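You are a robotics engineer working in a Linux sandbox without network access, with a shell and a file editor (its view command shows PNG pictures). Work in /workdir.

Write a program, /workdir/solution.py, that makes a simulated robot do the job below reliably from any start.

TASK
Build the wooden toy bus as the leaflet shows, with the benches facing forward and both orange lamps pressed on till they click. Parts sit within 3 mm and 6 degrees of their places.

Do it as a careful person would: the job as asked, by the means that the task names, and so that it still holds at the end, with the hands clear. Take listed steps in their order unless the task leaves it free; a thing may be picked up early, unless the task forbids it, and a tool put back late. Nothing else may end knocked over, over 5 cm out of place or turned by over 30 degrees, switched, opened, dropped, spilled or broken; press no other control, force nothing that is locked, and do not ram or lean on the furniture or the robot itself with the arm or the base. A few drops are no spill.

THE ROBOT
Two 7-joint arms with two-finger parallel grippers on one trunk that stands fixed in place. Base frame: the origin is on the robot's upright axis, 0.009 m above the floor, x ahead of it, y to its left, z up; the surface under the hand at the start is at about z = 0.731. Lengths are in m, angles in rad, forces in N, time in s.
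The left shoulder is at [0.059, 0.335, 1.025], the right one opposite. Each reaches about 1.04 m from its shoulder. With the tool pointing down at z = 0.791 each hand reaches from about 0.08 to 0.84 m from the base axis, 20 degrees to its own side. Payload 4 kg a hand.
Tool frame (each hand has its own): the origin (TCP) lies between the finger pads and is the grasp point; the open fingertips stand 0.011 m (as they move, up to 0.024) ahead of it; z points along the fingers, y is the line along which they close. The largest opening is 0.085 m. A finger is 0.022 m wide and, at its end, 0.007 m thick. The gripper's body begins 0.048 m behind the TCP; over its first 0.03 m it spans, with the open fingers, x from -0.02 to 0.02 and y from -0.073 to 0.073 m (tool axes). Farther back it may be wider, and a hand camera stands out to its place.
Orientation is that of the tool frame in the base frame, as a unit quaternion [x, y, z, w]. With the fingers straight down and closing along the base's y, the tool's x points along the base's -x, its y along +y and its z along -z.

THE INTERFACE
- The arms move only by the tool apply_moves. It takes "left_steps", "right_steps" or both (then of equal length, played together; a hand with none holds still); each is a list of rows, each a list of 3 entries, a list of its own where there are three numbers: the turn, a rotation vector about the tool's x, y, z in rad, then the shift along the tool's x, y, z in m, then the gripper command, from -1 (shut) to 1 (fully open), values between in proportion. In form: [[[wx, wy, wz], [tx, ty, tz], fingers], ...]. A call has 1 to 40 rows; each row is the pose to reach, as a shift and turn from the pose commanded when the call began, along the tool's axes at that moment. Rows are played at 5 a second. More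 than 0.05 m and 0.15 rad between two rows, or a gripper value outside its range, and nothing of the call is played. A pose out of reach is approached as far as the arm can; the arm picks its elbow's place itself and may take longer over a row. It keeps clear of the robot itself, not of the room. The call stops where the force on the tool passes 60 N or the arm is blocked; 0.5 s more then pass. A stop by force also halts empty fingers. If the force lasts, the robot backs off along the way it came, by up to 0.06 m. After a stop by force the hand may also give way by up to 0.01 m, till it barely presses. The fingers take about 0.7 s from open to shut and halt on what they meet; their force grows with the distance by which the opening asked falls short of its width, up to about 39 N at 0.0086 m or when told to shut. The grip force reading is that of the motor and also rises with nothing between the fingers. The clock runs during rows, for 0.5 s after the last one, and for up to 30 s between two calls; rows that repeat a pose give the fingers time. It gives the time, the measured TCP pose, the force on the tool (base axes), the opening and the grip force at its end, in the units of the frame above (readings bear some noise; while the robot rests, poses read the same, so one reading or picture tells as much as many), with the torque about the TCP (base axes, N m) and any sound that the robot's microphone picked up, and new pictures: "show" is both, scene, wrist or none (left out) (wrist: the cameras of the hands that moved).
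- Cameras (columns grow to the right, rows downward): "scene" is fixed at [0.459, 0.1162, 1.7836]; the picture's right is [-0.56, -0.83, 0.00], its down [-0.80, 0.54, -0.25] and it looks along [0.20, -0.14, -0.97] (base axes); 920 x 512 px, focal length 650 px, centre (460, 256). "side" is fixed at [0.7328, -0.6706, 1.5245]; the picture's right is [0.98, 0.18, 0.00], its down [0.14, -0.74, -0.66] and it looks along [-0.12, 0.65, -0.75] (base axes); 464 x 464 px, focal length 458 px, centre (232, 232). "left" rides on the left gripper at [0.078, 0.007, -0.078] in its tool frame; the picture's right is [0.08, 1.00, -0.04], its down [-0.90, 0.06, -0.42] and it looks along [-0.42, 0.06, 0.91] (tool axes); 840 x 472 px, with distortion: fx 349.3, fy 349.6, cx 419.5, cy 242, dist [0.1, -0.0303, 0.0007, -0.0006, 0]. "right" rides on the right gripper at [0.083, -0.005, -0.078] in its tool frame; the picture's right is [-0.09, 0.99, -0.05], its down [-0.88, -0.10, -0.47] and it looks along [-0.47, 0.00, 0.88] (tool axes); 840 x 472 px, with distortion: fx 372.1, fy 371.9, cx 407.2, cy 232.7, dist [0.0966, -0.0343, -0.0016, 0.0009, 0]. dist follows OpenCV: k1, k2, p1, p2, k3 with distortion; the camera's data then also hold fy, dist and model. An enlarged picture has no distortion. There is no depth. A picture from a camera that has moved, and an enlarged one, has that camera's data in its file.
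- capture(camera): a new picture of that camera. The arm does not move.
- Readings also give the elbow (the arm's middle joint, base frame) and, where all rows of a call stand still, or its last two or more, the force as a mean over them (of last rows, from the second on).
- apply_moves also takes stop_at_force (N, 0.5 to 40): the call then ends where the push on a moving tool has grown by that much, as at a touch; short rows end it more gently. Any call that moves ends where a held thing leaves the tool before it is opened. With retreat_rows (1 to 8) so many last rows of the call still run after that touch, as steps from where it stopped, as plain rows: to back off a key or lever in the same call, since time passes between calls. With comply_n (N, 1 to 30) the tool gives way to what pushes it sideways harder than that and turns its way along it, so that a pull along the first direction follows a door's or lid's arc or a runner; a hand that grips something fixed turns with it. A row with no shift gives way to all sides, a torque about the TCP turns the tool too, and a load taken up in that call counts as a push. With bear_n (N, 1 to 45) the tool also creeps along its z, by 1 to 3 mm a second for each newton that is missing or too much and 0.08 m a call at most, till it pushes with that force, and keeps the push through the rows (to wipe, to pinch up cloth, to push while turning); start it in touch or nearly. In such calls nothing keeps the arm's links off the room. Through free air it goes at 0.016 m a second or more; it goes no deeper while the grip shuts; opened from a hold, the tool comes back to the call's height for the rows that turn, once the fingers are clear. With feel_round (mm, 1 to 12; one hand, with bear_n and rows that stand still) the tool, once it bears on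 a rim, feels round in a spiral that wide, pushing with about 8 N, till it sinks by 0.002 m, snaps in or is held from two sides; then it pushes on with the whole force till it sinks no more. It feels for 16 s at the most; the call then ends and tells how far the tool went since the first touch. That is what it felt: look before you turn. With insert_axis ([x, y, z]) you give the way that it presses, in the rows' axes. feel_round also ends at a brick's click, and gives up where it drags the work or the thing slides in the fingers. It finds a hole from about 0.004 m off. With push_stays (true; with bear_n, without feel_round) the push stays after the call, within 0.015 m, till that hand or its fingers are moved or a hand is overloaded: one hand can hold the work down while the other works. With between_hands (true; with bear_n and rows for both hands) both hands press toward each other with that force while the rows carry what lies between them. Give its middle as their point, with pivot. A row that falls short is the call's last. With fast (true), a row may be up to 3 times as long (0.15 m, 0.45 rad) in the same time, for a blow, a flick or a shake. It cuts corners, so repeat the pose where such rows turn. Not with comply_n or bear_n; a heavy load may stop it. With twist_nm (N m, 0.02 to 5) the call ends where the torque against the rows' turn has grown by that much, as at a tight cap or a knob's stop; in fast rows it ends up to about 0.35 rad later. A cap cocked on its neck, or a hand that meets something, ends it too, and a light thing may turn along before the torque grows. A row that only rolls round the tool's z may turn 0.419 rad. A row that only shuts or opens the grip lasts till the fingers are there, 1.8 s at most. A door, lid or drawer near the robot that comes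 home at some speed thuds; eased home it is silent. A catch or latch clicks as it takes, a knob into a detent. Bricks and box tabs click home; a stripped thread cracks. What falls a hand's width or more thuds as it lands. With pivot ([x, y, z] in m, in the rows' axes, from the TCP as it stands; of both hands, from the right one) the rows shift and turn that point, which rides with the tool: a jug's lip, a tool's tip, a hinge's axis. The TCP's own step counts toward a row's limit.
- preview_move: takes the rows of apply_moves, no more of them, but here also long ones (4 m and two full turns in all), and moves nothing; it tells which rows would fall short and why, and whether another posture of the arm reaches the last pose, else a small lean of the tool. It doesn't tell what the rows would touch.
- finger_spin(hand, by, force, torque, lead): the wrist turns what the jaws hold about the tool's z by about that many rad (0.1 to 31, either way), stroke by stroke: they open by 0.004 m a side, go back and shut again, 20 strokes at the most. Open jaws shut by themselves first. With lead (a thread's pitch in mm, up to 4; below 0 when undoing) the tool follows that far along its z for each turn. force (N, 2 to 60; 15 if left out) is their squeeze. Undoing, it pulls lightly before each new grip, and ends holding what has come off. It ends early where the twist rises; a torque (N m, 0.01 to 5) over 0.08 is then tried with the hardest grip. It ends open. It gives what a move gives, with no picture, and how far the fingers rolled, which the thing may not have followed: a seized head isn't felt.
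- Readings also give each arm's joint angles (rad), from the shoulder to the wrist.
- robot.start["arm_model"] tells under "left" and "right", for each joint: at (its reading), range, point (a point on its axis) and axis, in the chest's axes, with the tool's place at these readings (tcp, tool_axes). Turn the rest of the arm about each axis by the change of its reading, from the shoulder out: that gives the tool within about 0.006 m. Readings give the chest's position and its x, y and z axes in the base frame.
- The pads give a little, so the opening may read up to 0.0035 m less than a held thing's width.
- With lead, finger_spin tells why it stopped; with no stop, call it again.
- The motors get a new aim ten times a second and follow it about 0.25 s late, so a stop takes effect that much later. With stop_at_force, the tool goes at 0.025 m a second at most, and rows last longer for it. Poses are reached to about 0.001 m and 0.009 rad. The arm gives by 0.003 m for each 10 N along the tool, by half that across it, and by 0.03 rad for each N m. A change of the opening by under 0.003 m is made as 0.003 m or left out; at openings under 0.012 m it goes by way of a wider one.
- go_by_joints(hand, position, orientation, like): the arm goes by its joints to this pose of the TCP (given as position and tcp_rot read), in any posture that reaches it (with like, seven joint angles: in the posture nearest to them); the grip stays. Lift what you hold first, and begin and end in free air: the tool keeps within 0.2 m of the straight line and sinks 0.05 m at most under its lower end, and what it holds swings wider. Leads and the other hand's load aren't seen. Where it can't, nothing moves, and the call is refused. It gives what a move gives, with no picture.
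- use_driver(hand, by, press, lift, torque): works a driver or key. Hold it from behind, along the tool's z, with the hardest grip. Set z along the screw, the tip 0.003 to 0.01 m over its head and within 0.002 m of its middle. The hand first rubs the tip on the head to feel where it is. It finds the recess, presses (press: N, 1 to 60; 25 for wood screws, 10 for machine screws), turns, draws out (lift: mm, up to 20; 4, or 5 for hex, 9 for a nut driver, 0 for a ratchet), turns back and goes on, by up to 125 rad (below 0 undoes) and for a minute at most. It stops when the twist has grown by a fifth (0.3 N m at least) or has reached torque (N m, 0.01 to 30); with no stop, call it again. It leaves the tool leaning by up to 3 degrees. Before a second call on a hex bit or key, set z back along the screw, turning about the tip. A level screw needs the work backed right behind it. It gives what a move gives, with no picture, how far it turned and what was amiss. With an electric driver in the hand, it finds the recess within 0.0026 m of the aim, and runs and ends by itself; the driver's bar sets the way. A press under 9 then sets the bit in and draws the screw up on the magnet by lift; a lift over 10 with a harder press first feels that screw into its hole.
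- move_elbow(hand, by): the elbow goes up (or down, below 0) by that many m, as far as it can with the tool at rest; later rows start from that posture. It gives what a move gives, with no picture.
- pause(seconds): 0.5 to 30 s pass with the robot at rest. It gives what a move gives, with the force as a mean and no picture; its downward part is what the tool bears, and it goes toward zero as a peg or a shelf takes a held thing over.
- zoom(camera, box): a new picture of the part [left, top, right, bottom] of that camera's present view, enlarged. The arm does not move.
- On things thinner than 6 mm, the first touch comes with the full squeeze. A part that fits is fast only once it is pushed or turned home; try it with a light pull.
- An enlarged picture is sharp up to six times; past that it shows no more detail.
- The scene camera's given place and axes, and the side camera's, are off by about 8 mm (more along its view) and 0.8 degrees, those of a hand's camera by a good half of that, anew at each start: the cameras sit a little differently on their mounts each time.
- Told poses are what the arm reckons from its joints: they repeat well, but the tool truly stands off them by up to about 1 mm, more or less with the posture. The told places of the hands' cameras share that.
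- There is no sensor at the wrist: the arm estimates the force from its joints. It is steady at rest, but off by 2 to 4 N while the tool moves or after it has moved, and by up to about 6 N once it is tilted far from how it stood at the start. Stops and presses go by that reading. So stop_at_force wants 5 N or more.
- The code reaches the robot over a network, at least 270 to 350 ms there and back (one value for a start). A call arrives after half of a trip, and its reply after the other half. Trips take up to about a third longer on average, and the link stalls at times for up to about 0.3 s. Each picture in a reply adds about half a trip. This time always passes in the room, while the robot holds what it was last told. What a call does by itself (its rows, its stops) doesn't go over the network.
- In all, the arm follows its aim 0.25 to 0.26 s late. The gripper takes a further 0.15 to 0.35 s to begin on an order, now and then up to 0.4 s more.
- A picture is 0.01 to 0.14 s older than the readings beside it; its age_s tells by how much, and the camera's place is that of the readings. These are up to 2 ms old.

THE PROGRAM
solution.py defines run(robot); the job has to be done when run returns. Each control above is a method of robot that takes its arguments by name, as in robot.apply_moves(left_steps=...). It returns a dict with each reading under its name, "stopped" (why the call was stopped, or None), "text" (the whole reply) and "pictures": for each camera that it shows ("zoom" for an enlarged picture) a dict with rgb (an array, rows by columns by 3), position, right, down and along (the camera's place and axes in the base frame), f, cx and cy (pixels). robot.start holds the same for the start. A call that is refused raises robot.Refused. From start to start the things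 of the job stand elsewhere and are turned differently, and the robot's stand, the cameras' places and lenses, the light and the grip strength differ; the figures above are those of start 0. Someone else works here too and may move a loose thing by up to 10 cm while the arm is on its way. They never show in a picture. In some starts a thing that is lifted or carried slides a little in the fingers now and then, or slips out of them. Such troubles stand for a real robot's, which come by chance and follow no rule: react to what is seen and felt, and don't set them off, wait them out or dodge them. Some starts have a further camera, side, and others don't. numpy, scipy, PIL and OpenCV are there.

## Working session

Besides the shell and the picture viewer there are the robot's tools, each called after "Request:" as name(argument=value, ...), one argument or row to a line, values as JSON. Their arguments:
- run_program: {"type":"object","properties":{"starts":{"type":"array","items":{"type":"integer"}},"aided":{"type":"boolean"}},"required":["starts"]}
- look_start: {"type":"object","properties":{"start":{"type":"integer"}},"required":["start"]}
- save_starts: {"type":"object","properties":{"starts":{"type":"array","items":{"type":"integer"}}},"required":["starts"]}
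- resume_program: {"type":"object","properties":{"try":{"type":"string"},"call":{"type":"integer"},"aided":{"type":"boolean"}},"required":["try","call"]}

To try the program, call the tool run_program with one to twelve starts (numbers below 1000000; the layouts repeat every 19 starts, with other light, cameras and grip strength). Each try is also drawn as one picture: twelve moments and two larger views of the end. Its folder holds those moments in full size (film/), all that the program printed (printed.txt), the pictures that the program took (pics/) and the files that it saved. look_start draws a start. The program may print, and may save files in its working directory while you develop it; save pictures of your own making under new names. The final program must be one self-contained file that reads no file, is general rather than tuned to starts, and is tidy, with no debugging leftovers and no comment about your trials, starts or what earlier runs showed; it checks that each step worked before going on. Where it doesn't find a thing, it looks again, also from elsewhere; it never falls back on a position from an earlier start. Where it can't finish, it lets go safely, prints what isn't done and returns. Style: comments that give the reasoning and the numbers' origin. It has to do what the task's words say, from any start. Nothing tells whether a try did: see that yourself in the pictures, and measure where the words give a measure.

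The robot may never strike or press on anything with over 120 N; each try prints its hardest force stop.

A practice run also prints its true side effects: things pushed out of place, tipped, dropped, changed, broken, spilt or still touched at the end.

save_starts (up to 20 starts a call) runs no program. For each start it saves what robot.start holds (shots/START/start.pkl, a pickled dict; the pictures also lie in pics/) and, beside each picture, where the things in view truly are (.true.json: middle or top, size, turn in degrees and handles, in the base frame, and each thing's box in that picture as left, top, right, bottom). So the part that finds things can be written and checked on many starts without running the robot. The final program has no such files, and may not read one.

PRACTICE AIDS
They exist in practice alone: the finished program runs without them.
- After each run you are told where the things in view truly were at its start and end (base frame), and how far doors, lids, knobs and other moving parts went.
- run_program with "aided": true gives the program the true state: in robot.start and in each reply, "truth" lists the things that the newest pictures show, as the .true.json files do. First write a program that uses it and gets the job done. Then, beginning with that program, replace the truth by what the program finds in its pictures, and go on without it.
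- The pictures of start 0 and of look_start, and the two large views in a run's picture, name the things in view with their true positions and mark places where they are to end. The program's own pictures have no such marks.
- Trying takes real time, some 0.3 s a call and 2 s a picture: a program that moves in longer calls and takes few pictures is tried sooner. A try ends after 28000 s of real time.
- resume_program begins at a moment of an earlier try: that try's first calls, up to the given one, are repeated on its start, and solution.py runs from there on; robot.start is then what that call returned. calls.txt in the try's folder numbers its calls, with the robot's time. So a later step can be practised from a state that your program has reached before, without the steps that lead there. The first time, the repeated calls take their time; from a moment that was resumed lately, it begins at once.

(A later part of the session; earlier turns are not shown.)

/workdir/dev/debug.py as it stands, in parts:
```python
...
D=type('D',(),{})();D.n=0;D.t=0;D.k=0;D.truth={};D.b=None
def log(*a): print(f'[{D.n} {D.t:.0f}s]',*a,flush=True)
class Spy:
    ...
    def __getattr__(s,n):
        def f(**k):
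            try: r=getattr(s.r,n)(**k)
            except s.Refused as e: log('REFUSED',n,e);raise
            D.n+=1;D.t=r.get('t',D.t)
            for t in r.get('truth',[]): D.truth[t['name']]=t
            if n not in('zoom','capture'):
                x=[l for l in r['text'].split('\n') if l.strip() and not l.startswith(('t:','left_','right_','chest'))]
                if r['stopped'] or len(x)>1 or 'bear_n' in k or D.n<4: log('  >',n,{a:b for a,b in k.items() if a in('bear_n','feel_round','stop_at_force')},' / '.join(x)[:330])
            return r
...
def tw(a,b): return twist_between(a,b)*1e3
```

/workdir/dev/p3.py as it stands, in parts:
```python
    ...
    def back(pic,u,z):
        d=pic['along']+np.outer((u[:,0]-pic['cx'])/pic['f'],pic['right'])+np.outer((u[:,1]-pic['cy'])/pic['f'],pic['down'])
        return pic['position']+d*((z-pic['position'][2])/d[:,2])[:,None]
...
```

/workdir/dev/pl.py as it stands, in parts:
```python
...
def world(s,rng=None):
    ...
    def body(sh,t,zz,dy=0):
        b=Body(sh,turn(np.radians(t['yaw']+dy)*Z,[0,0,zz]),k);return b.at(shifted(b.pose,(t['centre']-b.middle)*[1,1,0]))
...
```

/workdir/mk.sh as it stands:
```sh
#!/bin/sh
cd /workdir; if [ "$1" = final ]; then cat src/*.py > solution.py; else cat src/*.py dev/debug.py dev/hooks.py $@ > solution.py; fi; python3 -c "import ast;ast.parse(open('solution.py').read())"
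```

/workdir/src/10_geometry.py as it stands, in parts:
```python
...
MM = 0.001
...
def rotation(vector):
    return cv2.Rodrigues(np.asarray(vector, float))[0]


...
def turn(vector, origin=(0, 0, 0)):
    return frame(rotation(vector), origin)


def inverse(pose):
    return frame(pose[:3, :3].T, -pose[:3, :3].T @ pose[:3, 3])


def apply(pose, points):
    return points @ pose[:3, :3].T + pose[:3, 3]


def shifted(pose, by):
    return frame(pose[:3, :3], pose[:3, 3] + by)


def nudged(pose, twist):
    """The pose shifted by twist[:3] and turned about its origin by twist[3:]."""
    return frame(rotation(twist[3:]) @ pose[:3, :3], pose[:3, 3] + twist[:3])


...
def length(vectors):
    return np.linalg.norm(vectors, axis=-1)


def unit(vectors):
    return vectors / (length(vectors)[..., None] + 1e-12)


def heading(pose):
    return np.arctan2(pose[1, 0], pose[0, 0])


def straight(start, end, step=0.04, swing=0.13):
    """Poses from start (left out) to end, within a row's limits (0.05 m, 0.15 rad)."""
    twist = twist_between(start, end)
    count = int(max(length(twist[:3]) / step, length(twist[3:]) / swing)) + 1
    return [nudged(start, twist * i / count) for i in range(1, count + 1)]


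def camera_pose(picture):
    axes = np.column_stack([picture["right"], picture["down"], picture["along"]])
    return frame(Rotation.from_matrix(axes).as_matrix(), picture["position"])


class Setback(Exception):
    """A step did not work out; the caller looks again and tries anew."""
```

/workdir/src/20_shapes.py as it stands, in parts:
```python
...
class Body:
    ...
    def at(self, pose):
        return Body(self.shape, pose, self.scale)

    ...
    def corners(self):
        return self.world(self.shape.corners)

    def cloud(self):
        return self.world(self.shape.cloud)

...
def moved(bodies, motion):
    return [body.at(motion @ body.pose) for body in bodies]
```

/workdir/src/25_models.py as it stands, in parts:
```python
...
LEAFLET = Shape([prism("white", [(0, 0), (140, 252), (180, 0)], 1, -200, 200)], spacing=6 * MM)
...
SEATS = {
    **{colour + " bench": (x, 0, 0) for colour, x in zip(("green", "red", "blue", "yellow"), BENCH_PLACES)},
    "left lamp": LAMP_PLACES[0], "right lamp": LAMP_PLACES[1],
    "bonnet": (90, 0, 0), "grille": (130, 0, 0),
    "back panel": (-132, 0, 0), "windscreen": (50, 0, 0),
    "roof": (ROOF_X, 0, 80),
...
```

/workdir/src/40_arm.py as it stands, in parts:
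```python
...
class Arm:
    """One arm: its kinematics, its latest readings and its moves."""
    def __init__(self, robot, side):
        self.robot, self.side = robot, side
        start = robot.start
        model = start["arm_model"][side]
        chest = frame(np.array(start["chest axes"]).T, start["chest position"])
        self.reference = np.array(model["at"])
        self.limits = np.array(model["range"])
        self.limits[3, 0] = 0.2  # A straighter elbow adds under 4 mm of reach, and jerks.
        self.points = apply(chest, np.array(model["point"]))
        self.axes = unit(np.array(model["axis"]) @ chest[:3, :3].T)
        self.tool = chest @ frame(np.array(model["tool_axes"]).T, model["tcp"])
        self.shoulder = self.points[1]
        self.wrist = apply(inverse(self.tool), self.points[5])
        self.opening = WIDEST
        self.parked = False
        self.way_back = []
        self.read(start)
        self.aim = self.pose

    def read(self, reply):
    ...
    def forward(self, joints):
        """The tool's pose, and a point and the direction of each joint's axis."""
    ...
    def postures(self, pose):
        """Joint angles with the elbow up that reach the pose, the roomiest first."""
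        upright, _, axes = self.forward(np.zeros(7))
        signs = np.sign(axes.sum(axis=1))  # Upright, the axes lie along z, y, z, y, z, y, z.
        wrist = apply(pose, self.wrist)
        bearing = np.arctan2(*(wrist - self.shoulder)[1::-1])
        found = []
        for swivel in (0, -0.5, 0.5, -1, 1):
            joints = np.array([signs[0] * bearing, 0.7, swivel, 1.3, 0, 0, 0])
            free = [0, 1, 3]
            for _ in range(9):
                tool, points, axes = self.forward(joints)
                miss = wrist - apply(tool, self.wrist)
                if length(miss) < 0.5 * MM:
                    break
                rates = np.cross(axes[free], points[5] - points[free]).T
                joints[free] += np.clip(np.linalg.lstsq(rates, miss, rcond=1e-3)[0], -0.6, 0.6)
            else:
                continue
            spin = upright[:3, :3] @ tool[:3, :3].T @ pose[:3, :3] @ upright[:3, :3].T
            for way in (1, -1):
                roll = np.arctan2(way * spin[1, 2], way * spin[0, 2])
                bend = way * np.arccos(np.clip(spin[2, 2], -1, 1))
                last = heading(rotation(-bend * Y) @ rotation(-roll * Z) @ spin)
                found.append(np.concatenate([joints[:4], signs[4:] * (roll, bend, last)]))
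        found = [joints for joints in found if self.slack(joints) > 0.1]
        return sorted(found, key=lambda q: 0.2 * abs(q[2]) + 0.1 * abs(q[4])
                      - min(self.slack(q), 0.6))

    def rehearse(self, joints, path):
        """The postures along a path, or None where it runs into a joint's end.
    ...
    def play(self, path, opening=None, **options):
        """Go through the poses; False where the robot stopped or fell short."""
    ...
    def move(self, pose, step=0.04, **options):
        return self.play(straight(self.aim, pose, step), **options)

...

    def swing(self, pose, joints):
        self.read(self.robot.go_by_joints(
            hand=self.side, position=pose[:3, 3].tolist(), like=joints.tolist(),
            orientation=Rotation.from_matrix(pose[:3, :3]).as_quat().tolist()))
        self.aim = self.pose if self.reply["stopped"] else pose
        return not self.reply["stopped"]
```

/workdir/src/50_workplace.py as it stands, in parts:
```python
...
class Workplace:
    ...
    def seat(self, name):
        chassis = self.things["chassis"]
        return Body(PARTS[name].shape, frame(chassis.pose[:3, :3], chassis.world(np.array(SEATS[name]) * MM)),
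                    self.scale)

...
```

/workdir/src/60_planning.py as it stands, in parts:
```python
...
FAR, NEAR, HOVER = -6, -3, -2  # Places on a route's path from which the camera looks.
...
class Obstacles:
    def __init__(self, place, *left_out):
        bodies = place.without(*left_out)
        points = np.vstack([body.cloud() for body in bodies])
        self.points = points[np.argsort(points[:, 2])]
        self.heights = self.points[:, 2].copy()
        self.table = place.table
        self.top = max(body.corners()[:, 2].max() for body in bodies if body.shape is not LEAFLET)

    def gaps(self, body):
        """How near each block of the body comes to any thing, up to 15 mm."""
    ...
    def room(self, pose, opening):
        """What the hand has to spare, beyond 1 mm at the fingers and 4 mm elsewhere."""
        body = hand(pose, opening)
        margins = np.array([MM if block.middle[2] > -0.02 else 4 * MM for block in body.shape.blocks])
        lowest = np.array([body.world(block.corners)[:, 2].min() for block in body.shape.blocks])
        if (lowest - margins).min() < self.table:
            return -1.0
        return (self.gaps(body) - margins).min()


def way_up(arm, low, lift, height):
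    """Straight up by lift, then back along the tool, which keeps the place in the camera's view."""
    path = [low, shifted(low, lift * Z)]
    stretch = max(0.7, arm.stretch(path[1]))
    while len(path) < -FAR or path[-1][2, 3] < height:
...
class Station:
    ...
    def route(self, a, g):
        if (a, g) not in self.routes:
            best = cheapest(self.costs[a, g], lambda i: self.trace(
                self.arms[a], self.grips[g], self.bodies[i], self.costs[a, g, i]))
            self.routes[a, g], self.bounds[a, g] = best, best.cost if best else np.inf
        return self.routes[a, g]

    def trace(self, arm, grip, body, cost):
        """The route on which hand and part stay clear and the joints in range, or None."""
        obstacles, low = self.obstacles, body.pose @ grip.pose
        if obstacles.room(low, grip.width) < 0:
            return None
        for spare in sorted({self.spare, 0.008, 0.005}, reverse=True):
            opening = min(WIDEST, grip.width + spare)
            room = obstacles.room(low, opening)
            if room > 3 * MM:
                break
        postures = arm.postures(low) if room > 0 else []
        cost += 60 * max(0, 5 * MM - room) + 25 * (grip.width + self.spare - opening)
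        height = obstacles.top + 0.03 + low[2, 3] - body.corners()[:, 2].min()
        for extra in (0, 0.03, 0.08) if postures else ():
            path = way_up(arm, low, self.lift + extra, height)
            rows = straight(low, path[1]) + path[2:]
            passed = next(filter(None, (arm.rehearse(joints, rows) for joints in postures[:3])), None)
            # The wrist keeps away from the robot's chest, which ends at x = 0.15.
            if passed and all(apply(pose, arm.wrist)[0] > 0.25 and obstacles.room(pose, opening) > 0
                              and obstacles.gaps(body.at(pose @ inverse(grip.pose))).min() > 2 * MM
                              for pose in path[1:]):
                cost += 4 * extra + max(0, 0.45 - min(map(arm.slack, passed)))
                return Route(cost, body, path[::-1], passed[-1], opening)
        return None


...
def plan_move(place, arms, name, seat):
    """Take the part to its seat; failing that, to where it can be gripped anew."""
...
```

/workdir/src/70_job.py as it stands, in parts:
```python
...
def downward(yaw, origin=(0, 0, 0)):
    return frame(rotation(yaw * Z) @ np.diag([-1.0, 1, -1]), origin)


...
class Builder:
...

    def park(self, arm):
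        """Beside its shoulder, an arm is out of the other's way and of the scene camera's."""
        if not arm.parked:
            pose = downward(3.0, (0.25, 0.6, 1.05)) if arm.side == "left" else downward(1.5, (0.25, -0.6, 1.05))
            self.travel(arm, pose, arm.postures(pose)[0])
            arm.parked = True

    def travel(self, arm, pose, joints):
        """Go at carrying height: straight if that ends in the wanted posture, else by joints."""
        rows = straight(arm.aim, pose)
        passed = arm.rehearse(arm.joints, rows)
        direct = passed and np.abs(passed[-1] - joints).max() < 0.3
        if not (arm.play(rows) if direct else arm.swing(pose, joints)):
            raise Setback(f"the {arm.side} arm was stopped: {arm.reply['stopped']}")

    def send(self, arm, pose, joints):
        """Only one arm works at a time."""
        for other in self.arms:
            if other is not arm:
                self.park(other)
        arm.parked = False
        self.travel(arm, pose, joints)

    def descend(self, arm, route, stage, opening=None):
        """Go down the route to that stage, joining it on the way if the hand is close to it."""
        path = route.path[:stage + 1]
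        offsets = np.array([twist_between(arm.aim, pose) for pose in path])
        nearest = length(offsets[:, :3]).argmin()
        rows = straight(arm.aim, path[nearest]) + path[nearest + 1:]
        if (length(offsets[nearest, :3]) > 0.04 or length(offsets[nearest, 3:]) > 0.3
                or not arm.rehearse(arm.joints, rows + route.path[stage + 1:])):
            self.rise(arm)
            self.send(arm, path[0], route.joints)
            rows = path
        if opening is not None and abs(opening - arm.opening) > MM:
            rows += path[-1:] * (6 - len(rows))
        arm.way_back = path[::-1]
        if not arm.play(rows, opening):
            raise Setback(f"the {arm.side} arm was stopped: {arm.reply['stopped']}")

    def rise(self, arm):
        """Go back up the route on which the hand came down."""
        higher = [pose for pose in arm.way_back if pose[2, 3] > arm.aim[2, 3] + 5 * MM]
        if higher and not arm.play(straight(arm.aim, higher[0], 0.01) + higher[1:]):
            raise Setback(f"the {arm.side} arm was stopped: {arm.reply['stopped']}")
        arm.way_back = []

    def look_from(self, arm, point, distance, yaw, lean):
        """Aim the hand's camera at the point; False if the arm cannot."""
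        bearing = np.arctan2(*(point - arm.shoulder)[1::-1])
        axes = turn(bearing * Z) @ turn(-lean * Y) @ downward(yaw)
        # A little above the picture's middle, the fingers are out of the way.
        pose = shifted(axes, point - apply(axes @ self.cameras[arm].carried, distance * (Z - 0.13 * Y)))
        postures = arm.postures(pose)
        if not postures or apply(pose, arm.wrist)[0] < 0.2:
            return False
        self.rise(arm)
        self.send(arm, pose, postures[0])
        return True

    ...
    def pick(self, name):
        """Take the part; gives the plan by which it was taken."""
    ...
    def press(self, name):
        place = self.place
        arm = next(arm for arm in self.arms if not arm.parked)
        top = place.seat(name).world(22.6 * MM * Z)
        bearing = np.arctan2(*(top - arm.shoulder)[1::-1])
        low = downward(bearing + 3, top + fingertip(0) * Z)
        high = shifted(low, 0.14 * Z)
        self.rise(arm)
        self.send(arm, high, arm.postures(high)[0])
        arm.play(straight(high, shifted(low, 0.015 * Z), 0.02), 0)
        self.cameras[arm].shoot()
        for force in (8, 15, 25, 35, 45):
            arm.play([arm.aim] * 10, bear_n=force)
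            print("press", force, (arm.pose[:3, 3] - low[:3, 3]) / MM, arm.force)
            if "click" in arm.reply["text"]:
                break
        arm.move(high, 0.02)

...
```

View /workdir/start0/pics/000_scene.png

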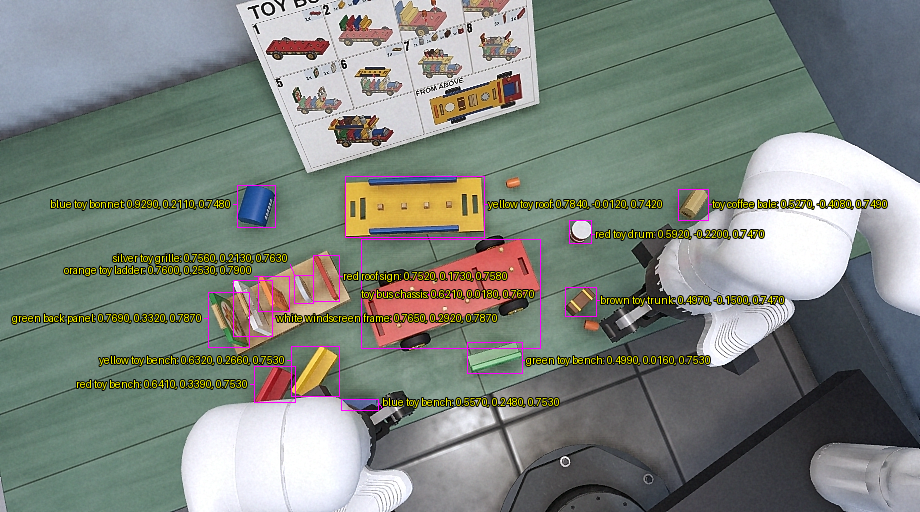

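```bash
cd /workdir && python3 - <<'EOF'
import re
def sub(f,a,b):
    s=open(f).read();assert s.count(a)==1,(f,a,s.count(a));open(f,'w').write(s.replace(a,b))
open('dev/ed.py','w').write('''def sub(f,a,b):
    import glob
    f=glob.glob(f'/workdir/src/{f}*')[0] if isinstance(f,int) else f
    s=open(f).read();assert s.count(a)==1,(f,a,s.count(a));open(f,'w').write(s.replace(a,b))
def between(f,a,b,new):
    import glob
    f=glob.glob(f'/workdir/src/{f}*')[0] if isinstance(f,int) else f
    s=open(f).read();assert s.count(a)==1,(f,a,s.count(a));i=s.index(a);j=s.index(b,i+1) if b else len(s);open(f,'w').write(s[:i]+new+s[j:])
''')
exec(open('dev/ed.py').read())
sub(10,'''def camera_pose(picture):''','''def through(poses):
    return [pose for start, end in itertools.pairwise(poses) for pose in straight(start, end)]


def crossing(start, end, spins, detour):
    """Like straight, but on a bow, and with so many whole turns about the tool's z added."""
    tilt = unit(np.cross(start[:3, 2], end[:3, 2])) * np.arccos(min(1, start[:3, 2] @ end[:3, 2]))
    twist = np.concatenate([end[:3, 3] - start[:3, 3], tilt])
    roll = heading(inverse(nudged(start, twist)) @ end) + 2 * np.pi * spins
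    count = int(max((length(twist[:3]) + np.pi * length(detour)) / 0.045,
                    np.hypot(length(tilt), roll) / 0.14)) + 1
    return [shifted(nudged(start, share * twist), np.sin(np.pi * share) * detour)
            @ turn(share * roll * Z) for share in np.arange(1, count + 1) / count]


def camera_pose(picture):''')
sub(60,'''        points = np.vstack([body.cloud() for body in bodies])''','''        points = np.vstack([np.zeros(3), *(body.cloud() for body in bodies)])''')
sub(60,'''        self.top = max(body.corners()[:, 2].max() for body in bodies if body.shape is not LEAFLET)''','''        self.top = max((body.corners()[:, 2].max() for body in bodies if body.shape is not LEAFLET),
                       default=place.table)''')
sub(60,'''        height = obstacles.top + 0.03 + low[2, 3] - body.corners()[:, 2].min()''','''        lowest = min(thing.corners()[:, 2].min() for thing in (body, hand(low, opening)))
        height = obstacles.top + 0.03 + low[2, 3] - lowest''')
between(40,'    def swing(','\n\n\n','''    def swing(self, pose, joints):
        try:
            self.read(self.robot.go_by_joints(
                hand=self.side, position=pose[:3, 3].tolist(), like=joints.tolist(),
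                orientation=Rotation.from_matrix(pose[:3, :3]).as_quat().tolist()))
        except self.robot.Refused:
            return False
        self.aim = self.pose if self.reply["stopped"] else pose
        return not self.reply["stopped"]''')
between(70,'    def park(','    def descend(','''    def park(self, arm):
        """Beside its shoulder, an arm is out of the other's way and of the scene camera's."""
        if not arm.parked:
            pose = downward(3.0, (0.25, 0.6, 1.05)) if arm.side == "left" else downward(1.5, (0.25, -0.6, 1.05))
            self.rise(arm)
            self.travel(arm, [pose], arm.postures(pose)[0])
            arm.parked = True

    def travel(self, arm, path, joints):
        """Cross over to the start of the path, into a posture like the planned one."""
        obstacles = Obstacles(self.place)
        for detour, spins in itertools.product((0, 0.06, 0.15), (0, 1, -1)):
            rows = crossing(arm.aim, path[0], spins, detour * (Z - X))
            passed = arm.rehearse(arm.joints, rows)
            if (passed and abs(passed[-1][6] - joints[6]) < np.pi
                    and all(obstacles.room(pose, arm.width) > 0.005 for pose in rows[2:-2:2])):
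                if not arm.play(rows):
                    raise Setback(f"the {arm.side} arm was stopped: {arm.reply['stopped']}")
                # Rows let the elbow drift; where that would matter, the joints put it back.
                if abs(arm.joints[2] - joints[2]) < 0.8 and arm.rehearse(arm.joints, through([arm.aim, *path])):
                    return
                break
        if not arm.swing(path[0], joints):
            raise Setback(f"the {arm.side} arm found no way")

    def send(self, arm, path, joints):
        """Only one arm works at a time."""
        for other in self.arms:
            if other is not arm:
                self.park(other)
        arm.parked = False
        self.travel(arm, path, joints)

''')
sub(70,'self.send(arm, path[0], route.joints)','self.send(arm, route.path, route.joints)')
sub(70,'self.send(arm, pose, postures[0])','self.send(arm, [pose], postures[0])')
sub(70,'self.send(arm, high, arm.postures(high)[0])','self.send(arm, [high], arm.postures(high)[0])')
sub('dev/debug.py',"or 'bear_n' in k or D.n<4:","or 'bear_n' in k or n!='apply_moves':")
EOF
./mk.sh; python3 -c "
import pickle;s=pickle.load(open('/workdir/shots/0/start.pkl','rb'));print(s['arm_model']['left']['range'],s['arm_model']['right']['range'])"; cat runs/007_start8/calls.txt | tail -8 | cut -c1-200
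```

```text
[[-3.05433, 3.05433], [-2.19911, 2.19911], [-3.05433, 3.05433], [0.03491, 2.53073], [-3.05433, 3.05433], [-2.04204, 2.04204], [-3.05433, 3.05433]] [[-3.05433, 3.05433], [-2.19911, 2.19911], [-3.05433, 3.05433], [0.03491, 2.53073], [-3.05433, 3.05433], [-2.04204, 2.04204], [-3.05433, 3.05433]]
26 104.6 s zoom
27 105.1 s zoom
28 107.2 s apply_moves
29 107.5 s zoom
30 111.0 s apply_moves
31 113.4 s apply_moves
32 115.0 s apply_moves
33 117.4 s apply_moves
```

Request:
run_program(
  starts=[8],
  aided=true,
)

```text
start 8: the program crashed; ended at 115 s after 37 calls; force stops 0; side effects: chiva bench green is still touched; picture: runs/008_start8/film.png
truly, at the start (base frame, m): toy bus chassis middle [0.569, 0.003, 0.772], turned -90.0 degrees; green toy bench middle [0.792, 0.292, 0.757], turned 83.0 degrees; red toy bench middle [0.486, -0.332, 0.757], turned -119.0 degrees; blue toy bench middle [0.463, 0.265, 0.757], turned -75.0 degrees; yellow toy bench middle [0.482, -0.047, 0.757], turned -10.0 degrees; blue toy bonnet middle [0.479, 0.131, 0.752], turned -87.0 degrees; green back panel middle [0.646, 0.427, 0.793], turned 171.0 degrees; white windscreen frame middle [0.639, 0.386, 0.793], turned 171.0 degrees; orange toy ladder middle [0.632, 0.345, 0.796], turned 171.0 degrees; silver toy grille middle [0.625, 0.304, 0.767], turned 171.0 degrees; red roof sign middle [0.619, 0.263, 0.763], turned 171.0 degrees; yellow toy roof middle [0.709, -0.023, 0.746], turned -84.0 degrees; red toy drum middle [0.61, -0.368, 0.751], turned 26.0 degrees; brown toy trunk middle [0.505, -0.25, 0.751], turned -84.0 degrees; toy coffee bale middle [0.592, -0.209, 0.754], turned -173.0 degrees; silver toy churn middle [0.782, -0.286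, 0.757], turned -62.0 degrees
truly, at the end (base frame, m): toy bus chassis middle [0.569, 0.003, 0.772], turned -90.0 degrees; green toy bench middle [0.251, 0.591, 1.024], turned -98.0 degrees; red toy bench middle [0.486, -0.332, 0.757], turned -119.0 degrees; blue toy bench middle [0.463, 0.265, 0.757], turned -75.0 degrees; yellow toy bench middle [0.482, -0.047, 0.757], turned -10.0 degrees; blue toy bonnet middle [0.479, 0.131, 0.752], turned -87.0 degrees; green back panel middle [0.646, 0.427, 0.793], turned 171.0 degrees; white windscreen frame middle [0.639, 0.386, 0.793], turned 171.0 degrees; orange toy ladder middle [0.632, 0.345, 0.796], turned 171.0 degrees; silver toy grille middle [0.625, 0.304, 0.767], turned 171.0 degrees; red roof sign middle [0.619, 0.263, 0.763], turned 171.0 degrees; yellow toy roof middle [0.709, -0.023, 0.746], turned -84.0 degrees; red toy drum middle [0.61, -0.368, 0.751], turned 26.0 degrees; brown toy trunk middle [0.505, -0.25, 0.751], turned -84.0 degrees; toy coffee bale middle [0.592, -0.209, 0.754], turned -173.0 degrees; silver toy churn middle [0.782, -0.286, 0.757], turned -62.0 degrees
[568.1   2.4 778. ] 0.7345 [0.7, 0.8, 0.82, 0.84, 0.8, 0.81, 0.82]
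[24 63s]  follow chassis [ 0.2 -0.  -0.  -1.6 -0.4  0.5] 0.70 #1
[24 63s] find yellow bench 0.65 [480.8 -47.6 757.2] #2
[24 63s] find left lamp 0.66 [ 518.7 -168.7  742.3] #3
[24 63s] find right lamp 0.62 [ 755.6 -205.3  742.3] #4
[24 63s] survey done 26s
[24 63s] plan green bench left 1.0 w9 o25 lean 15/15  2s
[25 93s]   > go_by_joints {} 
[28 95s]  sight 0.89 #5
[28 95s] plan green bench left 0.8 w9 o25 lean 15/15  0s
[31 102s]   guarded True [-0.1  0.3 -0.7  0.3  0.3  4.4] [ 0.1 -0.1  2.4]
[34 109s]  picked width 8.8 8.9
[34 109s] REFUSED go_by_joints it found no way there; nothing moved
Looking again: the left arm found no way.
[35 114s] REFUSED go_by_joints it found no way there; nothing moved
Traceback (most recent call last):
  File "solution.py", line 1684, in mount
    route = self.insert(name, plan)
  File "solution.py", line 1622, in insert
    self.descend(arm, route, FAR)
    ~~~~~~~~~~~~^^^^^^^^^^^^^^^^^
  File "solution.py", line 1422, in descend
    self.send(arm, route.path, route.joints)
    ~~~~~~~~~^^^^^^^^^^^^^^^^^^^^^^^^^^^^^^^
  File "solution.py", line 1411, in send
    self.travel(arm, path, joints)
    ~~~~~~~~~~~^^^^^^^^^^^^^^^^^^^
  File "solution.py", line 1403, in travel
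    raise Setback(f"the {arm.side} arm found no way")
<run_path>.Setback: the left arm found no way

During handling of the above exception, another exception occurred:

Traceback (most recent call last):
  File "solution.py", line 1755, in run
    def run(robot): _run(Spy(robot))
                    ~~~~^^^^^^^^^^^^
  File "solution.py", line 1702, in run
    builder.mount(name)
    ~~~~~~~~~~~~~^^^^^^
  File "solution.py", line 1693, in mount
    self.survey()
    ~~~~~~~~~~~^^
  File "solution.py", line 1726, in w
    t=time.time();r=f(*a,**k);D.dt=time.time()-t;after(r,*a,**k);return r
                    ~^^^^^^^^
  File "solution.py", line 1489, in survey
    self.park(arm)
    ~~~~~~~~~^^^^^
  File "solution.py", line 1385, in park
    self.travel(arm, [pose], arm.postures(pose)[0])
    ~~~~~~~~~~~^^^^^^^^^^^^^^^^^^^^^^^^^^^^^^^^^^^^
  File "solution.py", line 1403, in travel
    raise Setback(f"the {arm.side} arm found no way")
<run_path>.Setback: the left arm found no way
```

```bash
cd /workdir && head -c 1500 runs/008_start8/printed.txt; cat > dev/tv.py <<'EOF'
from pl import *
import pl,lib
def mock(w,arms):
    b=Builder.__new__(Builder);b.arms=arms;b.place=w;ev=[]
    for arm in arms:
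        def play(path,opening=None,arm=arm,**k):
            if opening is not None: arm.opening=arm.width=opening
            p=arm.rehearse(arm.joints,path)
            if not p: ev.append('PLAYFAIL');p=[arm.postures(path[-1])[0]]
            arm.joints=p[-1];arm.aim=arm.pose=path[-1];b.rows+=len(path);b.low=min(b.low,min(arm.forward(q)[1][3][2] for q in p));return True
        def swing(pose,j,arm=arm):
            ev.append(f'SWING {arm.side} {length(arm.aim[:3,3]-pose[:3,3]):.2f} {arm.joints}->{j}');arm.joints=j;arm.aim=arm.pose=pose;return True
        arm.play=play;arm.swing=swing
    b.rows=0;b.low=9
    return b,ev
if __name__=='__main__':
  for s in map(int,sys.argv[1:]):
    w,arms=world(s,np.random.default_rng(s));b,ev=mock(w,arms);t0=time.time()
    for arm in arms: b.park(arm)
    for n in SEATS:
        for _ in range(3):
            try: P=plan_move(w,arms,n,w.seat(n))
            except Setback as e: ev.append(str(e));break
            b.descend(P.arm,P.pick,HOVER,P.pick.opening);del w.things[n];b.rise(P.arm)
            b.descend(P.arm,P.put,HOVER);w.things[n]=P.put.body
            if P.final: break
        w.things[n]=w.seat(n)
        for e in ev: print(s,n,e)
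        ev.clear()
    print(s,'rows',b.rows,'low elbow',round(b.low,2),round(time.time()-t0),flush=True)
EOF
python3 dev/tv.py 8 & python3 dev/tv.py 0; wait
```

```text
[6 28s]   > go_by_joints {} 
[12 43s]   > go_by_joints {} 
[18 55s] calib 7 0.9887 [568.1   2.4 778. ] 0.7345 [0.7, 0.8, 0.82, 0.84, 0.8, 0.81, 0.82]
[24 63s]  follow chassis [ 0.2 -0.  -0.  -1.6 -0.4  0.5] 0.70 #1
[24 63s] find yellow bench 0.65 [480.8 -47.6 757.2] #2
[24 63s] find left lamp 0.66 [ 518.7 -168.7  742.3] #3
[24 63s] find right lamp 0.62 [ 755.6 -205.3  742.3] #4
[24 63s] survey done 26s
[24 63s] plan green bench left 1.0 w9 o25 lean 15/15  2s
[25 93s]   > go_by_joints {} 
[28 95s]  sight 0.89 #5
[28 95s] plan green bench left 0.8 w9 o25 lean 15/15  0s
[31 102s]   guarded True [-0.1  0.3 -0.7  0.3  0.3  4.4] [ 0.1 -0.1  2.4]
[34 109s]  picked width 8.8 8.9
[34 109s] REFUSED go_by_joints it found no way there; nothing moved
Looking again: the left arm found no way.
[35 114s] REFUSED go_by_joints it found no way there; nothing moved
Traceback (most recent call last):
  File "solution.py", line 1684, in mount
    route = self.insert(name, plan)
  File "solution.py", line 1622, in insert
    self.descend(arm, route, FAR)
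    ~~~~~~~~~~~~^^^^^^^^^^^^^^^^^
  File "solution.py", line 1422, in descend
    self.send(arm, route.path, route.joints)
    ~~~~~~~~~^^^^^^^^^^^^^^^^^^^^^^^^^^^^^^^
  File "solution.py", line 1411, in send
    self.travel(arm, path, joints)
    ~~~~~~~~~~~^^^^^^^^^^^^^^^^^^^
  File "solution.py", line 1403, in travel
    raise Setback(f"the {arm.side} arm found no way")
<run_path>.Setback: the left arm found no way

During handling of the above 0 red bench SWING left 0.21 [ 0.08  0.93 -0.76  0.86  0.59  1.52 -0.4 ]->[ 0.47  0.9   1.11  1.15 -0.78  1.51 -2.48]
0 blue bench SWING left 0.00 [ 0.65  0.62  0.83  1.5  -0.47  1.23 -1.01]->[ 0.16  0.52 -0.    1.48  0.    1.14 -1.41]
0 left lamp SWING right 0.00 [-0.88  1.01 -1.    1.99 -0.91  0.29  2.25]->[-0.2   0.71  0.08  2.01  1.58 -1.05 -0.5 ]
0 bonnet SWING right 0.54 [-0.1   0.89  0.26  1.54  1.99 -1.5  -0.64]->[-0.96  0.07  0.    1.78 -0.    1.3  -0.68]
0 rows 983 low elbow 1.1 21
8 red bench SWING right 0.00 [ 0.4   1.15 -1.36  0.64  1.15  1.78  2.1 ]->[ 0.67  0.92  0.    0.67 -0.    1.55  2.47]
8 blue bench SWING right 0.00 [ 0.12  0.09  1.19  1.81 -0.09  1.3  -0.55]->[-0.96  0.07  0.    1.78 -0.    1.3  -0.68]
8 left lamp SWING right 0.00 [-1.05  1.18 -1.27  2.1   0.5   0.12  0.91]->[-0.24  0.66  0.08  2.13  1.55 -1.05 -0.42]
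8 right lamp SWING right 0.00 [ 1.29  0.54  0.98  1.82  2.42 -0.86 -2.35]->[ 0.67  0.4   0.05  1.8  -0.1   0.68  0.23]
8 windscreen SWING left 0.00 [ 0.41  0.97 -0.87  0.64  0.69  1.7   2.25]->[ 0.64  0.86  0.    0.67 -0.    1.61  2.51]
8 drum SWING left 0.00 [ 0.91 -0.38  1.5   1.81  0.38  1.37  0.65]->[-0.96  0.06  0.    1.78  0.    1.3   1.1 ]
8 rows 1184 low elbow 1.12 43
```

```bash
cd /workdir && cat > dev/p5.py <<'EOF'

def run(robot):
    np.set_printoptions(precision=2)
    print(robot.start.keys())
    r=Spy(robot)
    if 'arm_model' not in r.start: r.start={**r.start,'arm_model':AM}
    arm=Arm(r,'left');arm.opening=0
    log(arm.joints,arm.pose[:3,3],arm.reply['left_elbow'])
    p=shifted(arm.pose,np.array([-.1,0,.05]))
    log(arm.swing(p,arm.postures(p)[0]),arm.joints)
    arm.move(p);log(arm.joints)
    log(arm.swing(p,arm.postures(p)[0]),arm.joints)
    try: arm.read(r.go_by_joints(hand='left',position=(p[:3,3]+.02).tolist(),orientation=Rotation.from_matrix(p[:3,:3]).as_quat().tolist()));arm.aim=arm.pose
    except r.Refused: pass
    s=-np.sign(arm.joints[6])
    for i in range(2):
        q=arm.aim@turn(1.2*s*Z)
        if not arm.rehearse(arm.joints,straight(arm.aim,q)): s=-s;q=arm.aim@turn(1.2*s*Z)
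        arm.move(q);log('rolled',arm.joints,arm.reply['left_elbow'])
    for by in (.3,.3,-.03,.3):
        try:
            arm.read(r.move_elbow(hand='left',by=by));log('elbow',by,arm.joints,arm.reply['left_elbow'],tw(arm.aim,arm.pose))
        except r.Refused: pass
    arm.play([arm.aim]*2);log(tw(arm.aim,arm.pose))
EOF
python3 -c "
import pickle;s=pickle.load(open('/workdir/shots/8/start.pkl','rb'));print('AM=',s['arm_model'])" > /tmp/am.py; ./mk.sh /tmp/am.py dev/p5.py
```

```text
(no output)
```

Request:
resume_program(
  try="008_start8",
  call=34,
)

```text
start 8: the program ran to its end; ended at 128 s after 11 calls; force stops 0; side effects: chiva bench green is still touched; picture: runs/009_start8/film.png
truly, at the start (base frame, m): toy bus chassis middle [0.569, 0.003, 0.772], turned -90.0 degrees; green toy bench middle [0.792, 0.292, 0.757], turned 83.0 degrees; red toy bench middle [0.486, -0.332, 0.757], turned -119.0 degrees; blue toy bench middle [0.463, 0.265, 0.757], turned -75.0 degrees; yellow toy bench middle [0.482, -0.047, 0.757], turned -10.0 degrees; blue toy bonnet middle [0.479, 0.131, 0.752], turned -87.0 degrees; green back panel middle [0.646, 0.427, 0.793], turned 171.0 degrees; white windscreen frame middle [0.639, 0.386, 0.793], turned 171.0 degrees; orange toy ladder middle [0.632, 0.345, 0.796], turned 171.0 degrees; silver toy grille middle [0.625, 0.304, 0.767], turned 171.0 degrees; red roof sign middle [0.619, 0.263, 0.763], turned 171.0 degrees; yellow toy roof middle [0.709, -0.023, 0.746], turned -84.0 degrees; red toy drum middle [0.61, -0.368, 0.751], turned 26.0 degrees; brown toy trunk middle [0.505, -0.25, 0.751], turned -84.0 degrees; toy coffee bale middle [0.592, -0.209, 0.754], turned -173.0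 degrees; silver toy churn middle [0.782, -0.286, 0.757], turned -62.0 degrees
truly, at the end (base frame, m): toy bus chassis middle [0.569, 0.003, 0.772], turned -90.0 degrees; green toy bench middle [0.678, 0.297, 0.993], turned -138.0 degrees; red toy bench middle [0.486, -0.332, 0.757], turned -119.0 degrees; blue toy bench middle [0.463, 0.265, 0.757], turned -75.0 degrees; yellow toy bench middle [0.482, -0.047, 0.757], turned -10.0 degrees; blue toy bonnet middle [0.479, 0.131, 0.752], turned -87.0 degrees; green back panel middle [0.646, 0.427, 0.793], turned 171.0 degrees; white windscreen frame middle [0.639, 0.386, 0.793], turned 171.0 degrees; orange toy ladder middle [0.632, 0.345, 0.796], turned 171.0 degrees; silver toy grille middle [0.625, 0.304, 0.767], turned 171.0 degrees; red roof sign middle [0.619, 0.263, 0.763], turned 171.0 degrees; yellow toy roof middle [0.709, -0.023, 0.746], turned -84.0 degrees; red toy drum middle [0.61, -0.368, 0.751], turned 26.0 degrees; brown toy trunk middle [0.505, -0.25, 0.751], turned -84.0 degrees; toy coffee bale middle [0.592, -0.209, 0.754], turned -173.0 degrees; silver toy churn middle [0.782, -0.286, 0.757], turned -62.0 degrees
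dict_keys(['stopped', 'text', 't', 'left_position', 'left_tcp_rot', 'left_ft_force', 'left_torque', 'left_grip_width', 'left_finger_force', 'left_joint angles', 'left_elbow', 'right_position', 'right_tcp_rot', 'right_ft_force', 'right_torque', 'right_grip_width', 'right_finger_force', 'right_joint angles', 'right_elbow', "left joints allow a turn about the tool's z of", 'chest position', 'chest axes', 'pictures', 'arm_model'])
[0 0s] [ 0.45  0.98  1.09  0.97  2.19 -1.33  0.5 ] [0.75 0.29 0.95] [0.3811, 0.184, 1.2549]
[0 0s] REFUSED go_by_joints it found no way there; nothing moved
[0 0s] False [ 0.45  0.98  1.09  0.97  2.19 -1.33  0.5 ]
[1 110s] [ 0.67  0.74  1.18  1.35  2.31 -1.26  0.61]
[1 110s] REFUSED go_by_joints it found no way there; nothing moved
[1 110s] False [ 0.67  0.74  1.18  1.35  2.31 -1.26  0.61]
[2 112s]   > go_by_joints {} 
[3 115s] rolled [ 0.62  0.84  1.34  1.22  2.17 -1.44 -0.53] [0.3251, 0.1551, 1.3013]
[4 118s] rolled [ 0.64  0.93  1.52  1.23  2.02 -1.54 -1.68] [0.34, 0.1352, 1.2719]
[5 121s]   > move_elbow {} left hand out of reach, approached as far as the arm can: row 1
[5 121s] elbow 0.3 [ 0.18  0.57  0.29  1.21  2.93 -1.13 -2.18] [0.287, 0.2929, 1.3781] [ 0.2   0.9   0.8   4.68 -2.55 -3.69]
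[6 122s]   > move_elbow {} left hand out of reach, approached as far as the arm can: row 1
[6 122s] elbow 0.3 [ 0.19  0.57  0.29  1.21  2.93 -1.13 -2.18] [0.2872, 0.2931, 1.3769] [ 0.1   0.7   0.5   4.68 -2.55 -3.69]
[7 124s]   > move_elbow {} 
[7 124s] elbow -0.03 [ 0.49  0.68  0.93  1.22  2.49 -1.25 -1.9 ] [0.2999, 0.21, 1.3491] [ 0.2   0.5   0.4   2.87 -1.73 -3.94]
[8 126s]   > move_elbow {} left hand out of reach, approached as far as the arm can: row 1
[8 126s] elbow 0.3 [ 0.26  0.58  0.42  1.21  2.84 -1.14 -2.12] [0.2879, 0.276, 1.3749] [ 0.2   0.7   0.9   4.68 -2.55 -3.69]
[9 128s] [ 0.1   0.7   0.5   4.68 -2.55 -3.69]
```

```bash
cd /workdir && python3 - <<'EOF'
exec(open('dev/ed.py').read())
between(10,'def through(','def camera_pose','')
between(40,'            for way in (1, -1):\n                roll','        found = [joints','''            roll, bend = np.arctan2(spin[1, 2], spin[0, 2]), np.arccos(np.clip(spin[2, 2], -1, 1))
            last = heading(rotation(-bend * Y) @ rotation(-roll * Z) @ spin)
            found.append(np.concatenate([joints[:4], signs[4:] * (roll, bend, last)]))
''')
sub(40,'''        self.points = apply(chest''','''        self.limits[5, 0] = 0.05  # A wrist bent backward comes round again only in a wide swing.
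        self.points = apply(chest''')
sub(40,'''        self.way_back = []
''','''        self.way_back = []
        self.load = []
''')
between(70,'    def park(','    def descend(','''    def park(self, arm):
        """Beside its shoulder, an arm is out of the other's way and of the scene camera's."""
        if not arm.parked:
            pose = downward(3.0, (0.25, 0.6, 1.05)) if arm.side == "left" else downward(1.5, (0.25, -0.6, 1.05))
            self.rise(arm)
            self.travel(arm, pose, arm.postures(pose)[0])
            arm.parked = True

    def travel(self, arm, pose, joints):
        """Go at carrying height: straight if that ends in the wanted posture, else by joints."""
        obstacles = Obstacles(self.place)

        def clear(poses):
            return all(obstacles.passable(pose, arm.width, arm.load) for pose in poses)

        rows = straight(arm.aim, pose)
        passed = arm.rehearse(arm.joints, rows)
        if passed and np.abs(passed[-1] - joints).max() < 0.3 and clear(rows[1:]) and arm.play(rows):
            return
        # The joints take the hand along an arc; if that is not clear, it is drawn in and up.
        middle = (arm.joints + joints) / 2
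        halfway = arm.forward(middle)[0]
        for detour in (0, 0.04, 0.1, 0.2):
            via = shifted(halfway, detour * (Z - 0.7 * X))
            passed = arm.rehearse(middle, straight(halfway, via))
            if (passed and clear(arm.forward(between)[0] for end in (arm.joints, joints)
                                 for between in np.linspace(passed[-1], end, 8, endpoint=False))
                    and (not detour or arm.swing(via, passed[-1])) and arm.swing(pose, joints)):
                return
        raise Setback(f"the {arm.side} arm found no way")

    def send(self, arm, pose, joints):
        """Only one arm works at a time."""
        for other in self.arms:
            if other is not arm:
                self.park(other)
        arm.parked = False
        self.travel(arm, pose, joints)

''')
sub(70,'self.send(arm, route.path, route.joints)','self.send(arm, path[0], route.joints)')
sub(70,'self.send(arm, [pose], postures[0])','self.send(arm, pose, postures[0])')
sub(70,'self.send(arm, [high], arm.postures(high)[0])','self.send(arm, high, arm.postures(high)[0])')
sub(60,'''        return (self.gaps(body) - margins).min()
''','''        return (self.gaps(body) - margins).min()

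    def passable(self, pose, opening, load):
        """Whether the hand stays clear, and what it carries (bodies in the tool frame)."""
        return self.room(pose, opening) > 0 and all(
            self.gaps(body).min() > 2 * MM for body in moved(load, pose))
''')
between(60,'            if passed and all(apply','                cost += 4 * extra','''            if passed and all(apply(pose, arm.wrist)[0] > 0.25 and obstacles.passable(pose, opening, load)
                              for pose in path[1:]):
''')
sub(60,'''        obstacles, low = self.obstacles, body.pose @ grip.pose
''','''        obstacles, low, load = self.obstacles, body.pose @ grip.pose, [body.at(inverse(grip.pose))]
''')
sub('dev/tv.py',"ev.append(f'SWING {arm.side} {length(arm.aim[:3,3]-pose[:3,3]):.2f} {arm.joints}->{j}');","b.rows+=abs(arm.joints-j).max()/.08;b.sw+=1;")
sub('dev/tv.py',"b.rows=0;","b.rows=b.sw=0;")
sub('dev/tv.py',"'rows',b.rows,","'secs',round(b.rows/5),'swings',b.sw,")
sub('dev/debug.py'," or n!='apply_moves':",":")
EOF
./mk.sh; python3 dev/tv.py 8 & python3 dev/tv.py 0; wait
```

```text
0 secs 264 swings 21 low elbow 1.1 21
8 secs 282 swings 21 low elbow 1.12 43
```

Request:
run_program(
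  starts=[8],
  aided=true,
)

```text
start 8: the program crashed; ended at 2614 s after 881 calls; force stops 0; side effects: chiva sign is still touched; picture: runs/010_start8/film.png
truly, at the start (base frame, m): toy bus chassis middle [0.569, 0.003, 0.772], turned -90.0 degrees; green toy bench middle [0.792, 0.292, 0.757], turned 83.0 degrees; red toy bench middle [0.486, -0.332, 0.757], turned -119.0 degrees; blue toy bench middle [0.463, 0.265, 0.757], turned -75.0 degrees; yellow toy bench middle [0.482, -0.047, 0.757], turned -10.0 degrees; blue toy bonnet middle [0.479, 0.131, 0.752], turned -87.0 degrees; green back panel middle [0.646, 0.427, 0.793], turned 171.0 degrees; white windscreen frame middle [0.639, 0.386, 0.793], turned 171.0 degrees; orange toy ladder middle [0.632, 0.345, 0.796], turned 171.0 degrees; silver toy grille middle [0.625, 0.304, 0.767], turned 171.0 degrees; red roof sign middle [0.619, 0.263, 0.763], turned 171.0 degrees; yellow toy roof middle [0.709, -0.023, 0.746], turned -84.0 degrees; red toy drum middle [0.61, -0.368, 0.751], turned 26.0 degrees; brown toy trunk middle [0.505, -0.25, 0.751], turned -84.0 degrees; toy coffee bale middle [0.592, -0.209, 0.754], turned -173.0 degrees; silver toy churn middle [0.782, -0.286, 0.757], turned -62.0 degrees
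truly, at the end (base frame, m): toy bus chassis middle [0.569, -0.001, 0.772], turned -90.0 degrees; green toy bench middle [0.569, 0.1, 0.801], turned -90.0 degrees; red toy bench middle [0.569, 0.061, 0.801], turned -91.0 degrees; blue toy bench middle [0.569, 0.021, 0.801], turned -90.0 degrees; yellow toy bench middle [0.569, -0.019, 0.801], turned -90.0 degrees; blue toy bonnet middle [0.569, -0.09, 0.796], turned -90.0 degrees; green back panel middle [0.569, 0.13, 0.817], turned 180.0 degrees; white windscreen frame middle [0.72, 0.042, 0.759], turned -40.0 degrees; orange toy ladder middle [0.509, 0.167, 0.756], turned -178.0 degrees; silver toy grille middle [0.569, -0.129, 0.791], turned -180.0 degrees; red roof sign middle [0.251, 0.6, 1.032], turned 172.0 degrees; yellow toy roof middle [0.71, -0.023, 0.746], turned -84.0 degrees; red toy drum middle [0.518, -0.374, 0.75], turned 7.0 degrees; brown toy trunk middle [0.577, 0.087, 0.812], turned -91.0 degrees; toy coffee bale middle [0.561, 0.054, 0.831], turned -91.0 degrees; silver toy churn middle [0.57, -0.01, 0.846], turned -22.0 degrees
"solution.py", line 1721, in w
    t=time.time();r=f(*a,**k);D.dt=time.time()-t;after(r,*a,**k);return r
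                    ~^^^^^^^^
  File "solution.py", line 1325, in plan_move
    raise Setback(f"no grip can {verb} the {name}")
<run_path>.Setback: no grip can take the sign

During handling of the above exception, another exception occurred:

Traceback (most recent call last):
  File "solution.py", line 1750, in run
    def run(robot): _run(Spy(robot))
                    ~~~~^^^^^^^^^^^^
  File "solution.py", line 1697, in run
    builder.mount(name)
    ~~~~~~~~~~~~~^^^^^^
  File "solution.py", line 1688, in mount
    self.survey()
    ~~~~~~~~~~~^^
  File "solution.py", line 1721, in w
    t=time.time();r=f(*a,**k);D.dt=time.time()-t;after(r,*a,**k);return r
                    ~^^^^^^^^
  File "solution.py", line 1488, in survey
    place.follow("rack", views[:1])
    ~~~~~~~~~~~~^^^^^^^^^^^^^^^^^^^
  File "solution.py", line 1741, in follow
    m=members or w.group(n);old=w.things[m[0]].pose;r=_follow(w,n,V,members,**k)
                                                      ~~~~~~~^^^^^^^^^^^^^^^^^^^
  File "solution.py", line 1129, in follow
    score, found = self.hunt(bodies, views[-1:], others, count=3)
                   ~~~~~~~~~^^^^^^^^^^^^^^^^^^^^^^^^^^^^^^^^^^^^^
  File "solution.py", line 1044, in hunt
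    places = [place for place in blobs(views[0], lead, others) if self.inland(place) > 0]
                                 ~~~~~^^^^^^^^^^^^^^^^^^^^^^^^
  File "solution.py", line 749, in blobs
    rows, columns = np.nonzero((heap == ndimage.maximum_filter(heap, 7)) & (heap > 0.005))
                    ~~~~~~~~~~^^^^^^^^^^^^^^^^^^^^^^^^^^^^^^^^^^^^^^^^^^^^^^^^^^^^^^^^^^^^
ValueError: Calling nonzero on 0d arrays is not allowed. Use np.atleast_1d(scalar).nonzero() instead. If the context of this error is of the form `arr[nonzero(cond)]`, just use `arr[cond]`.
```

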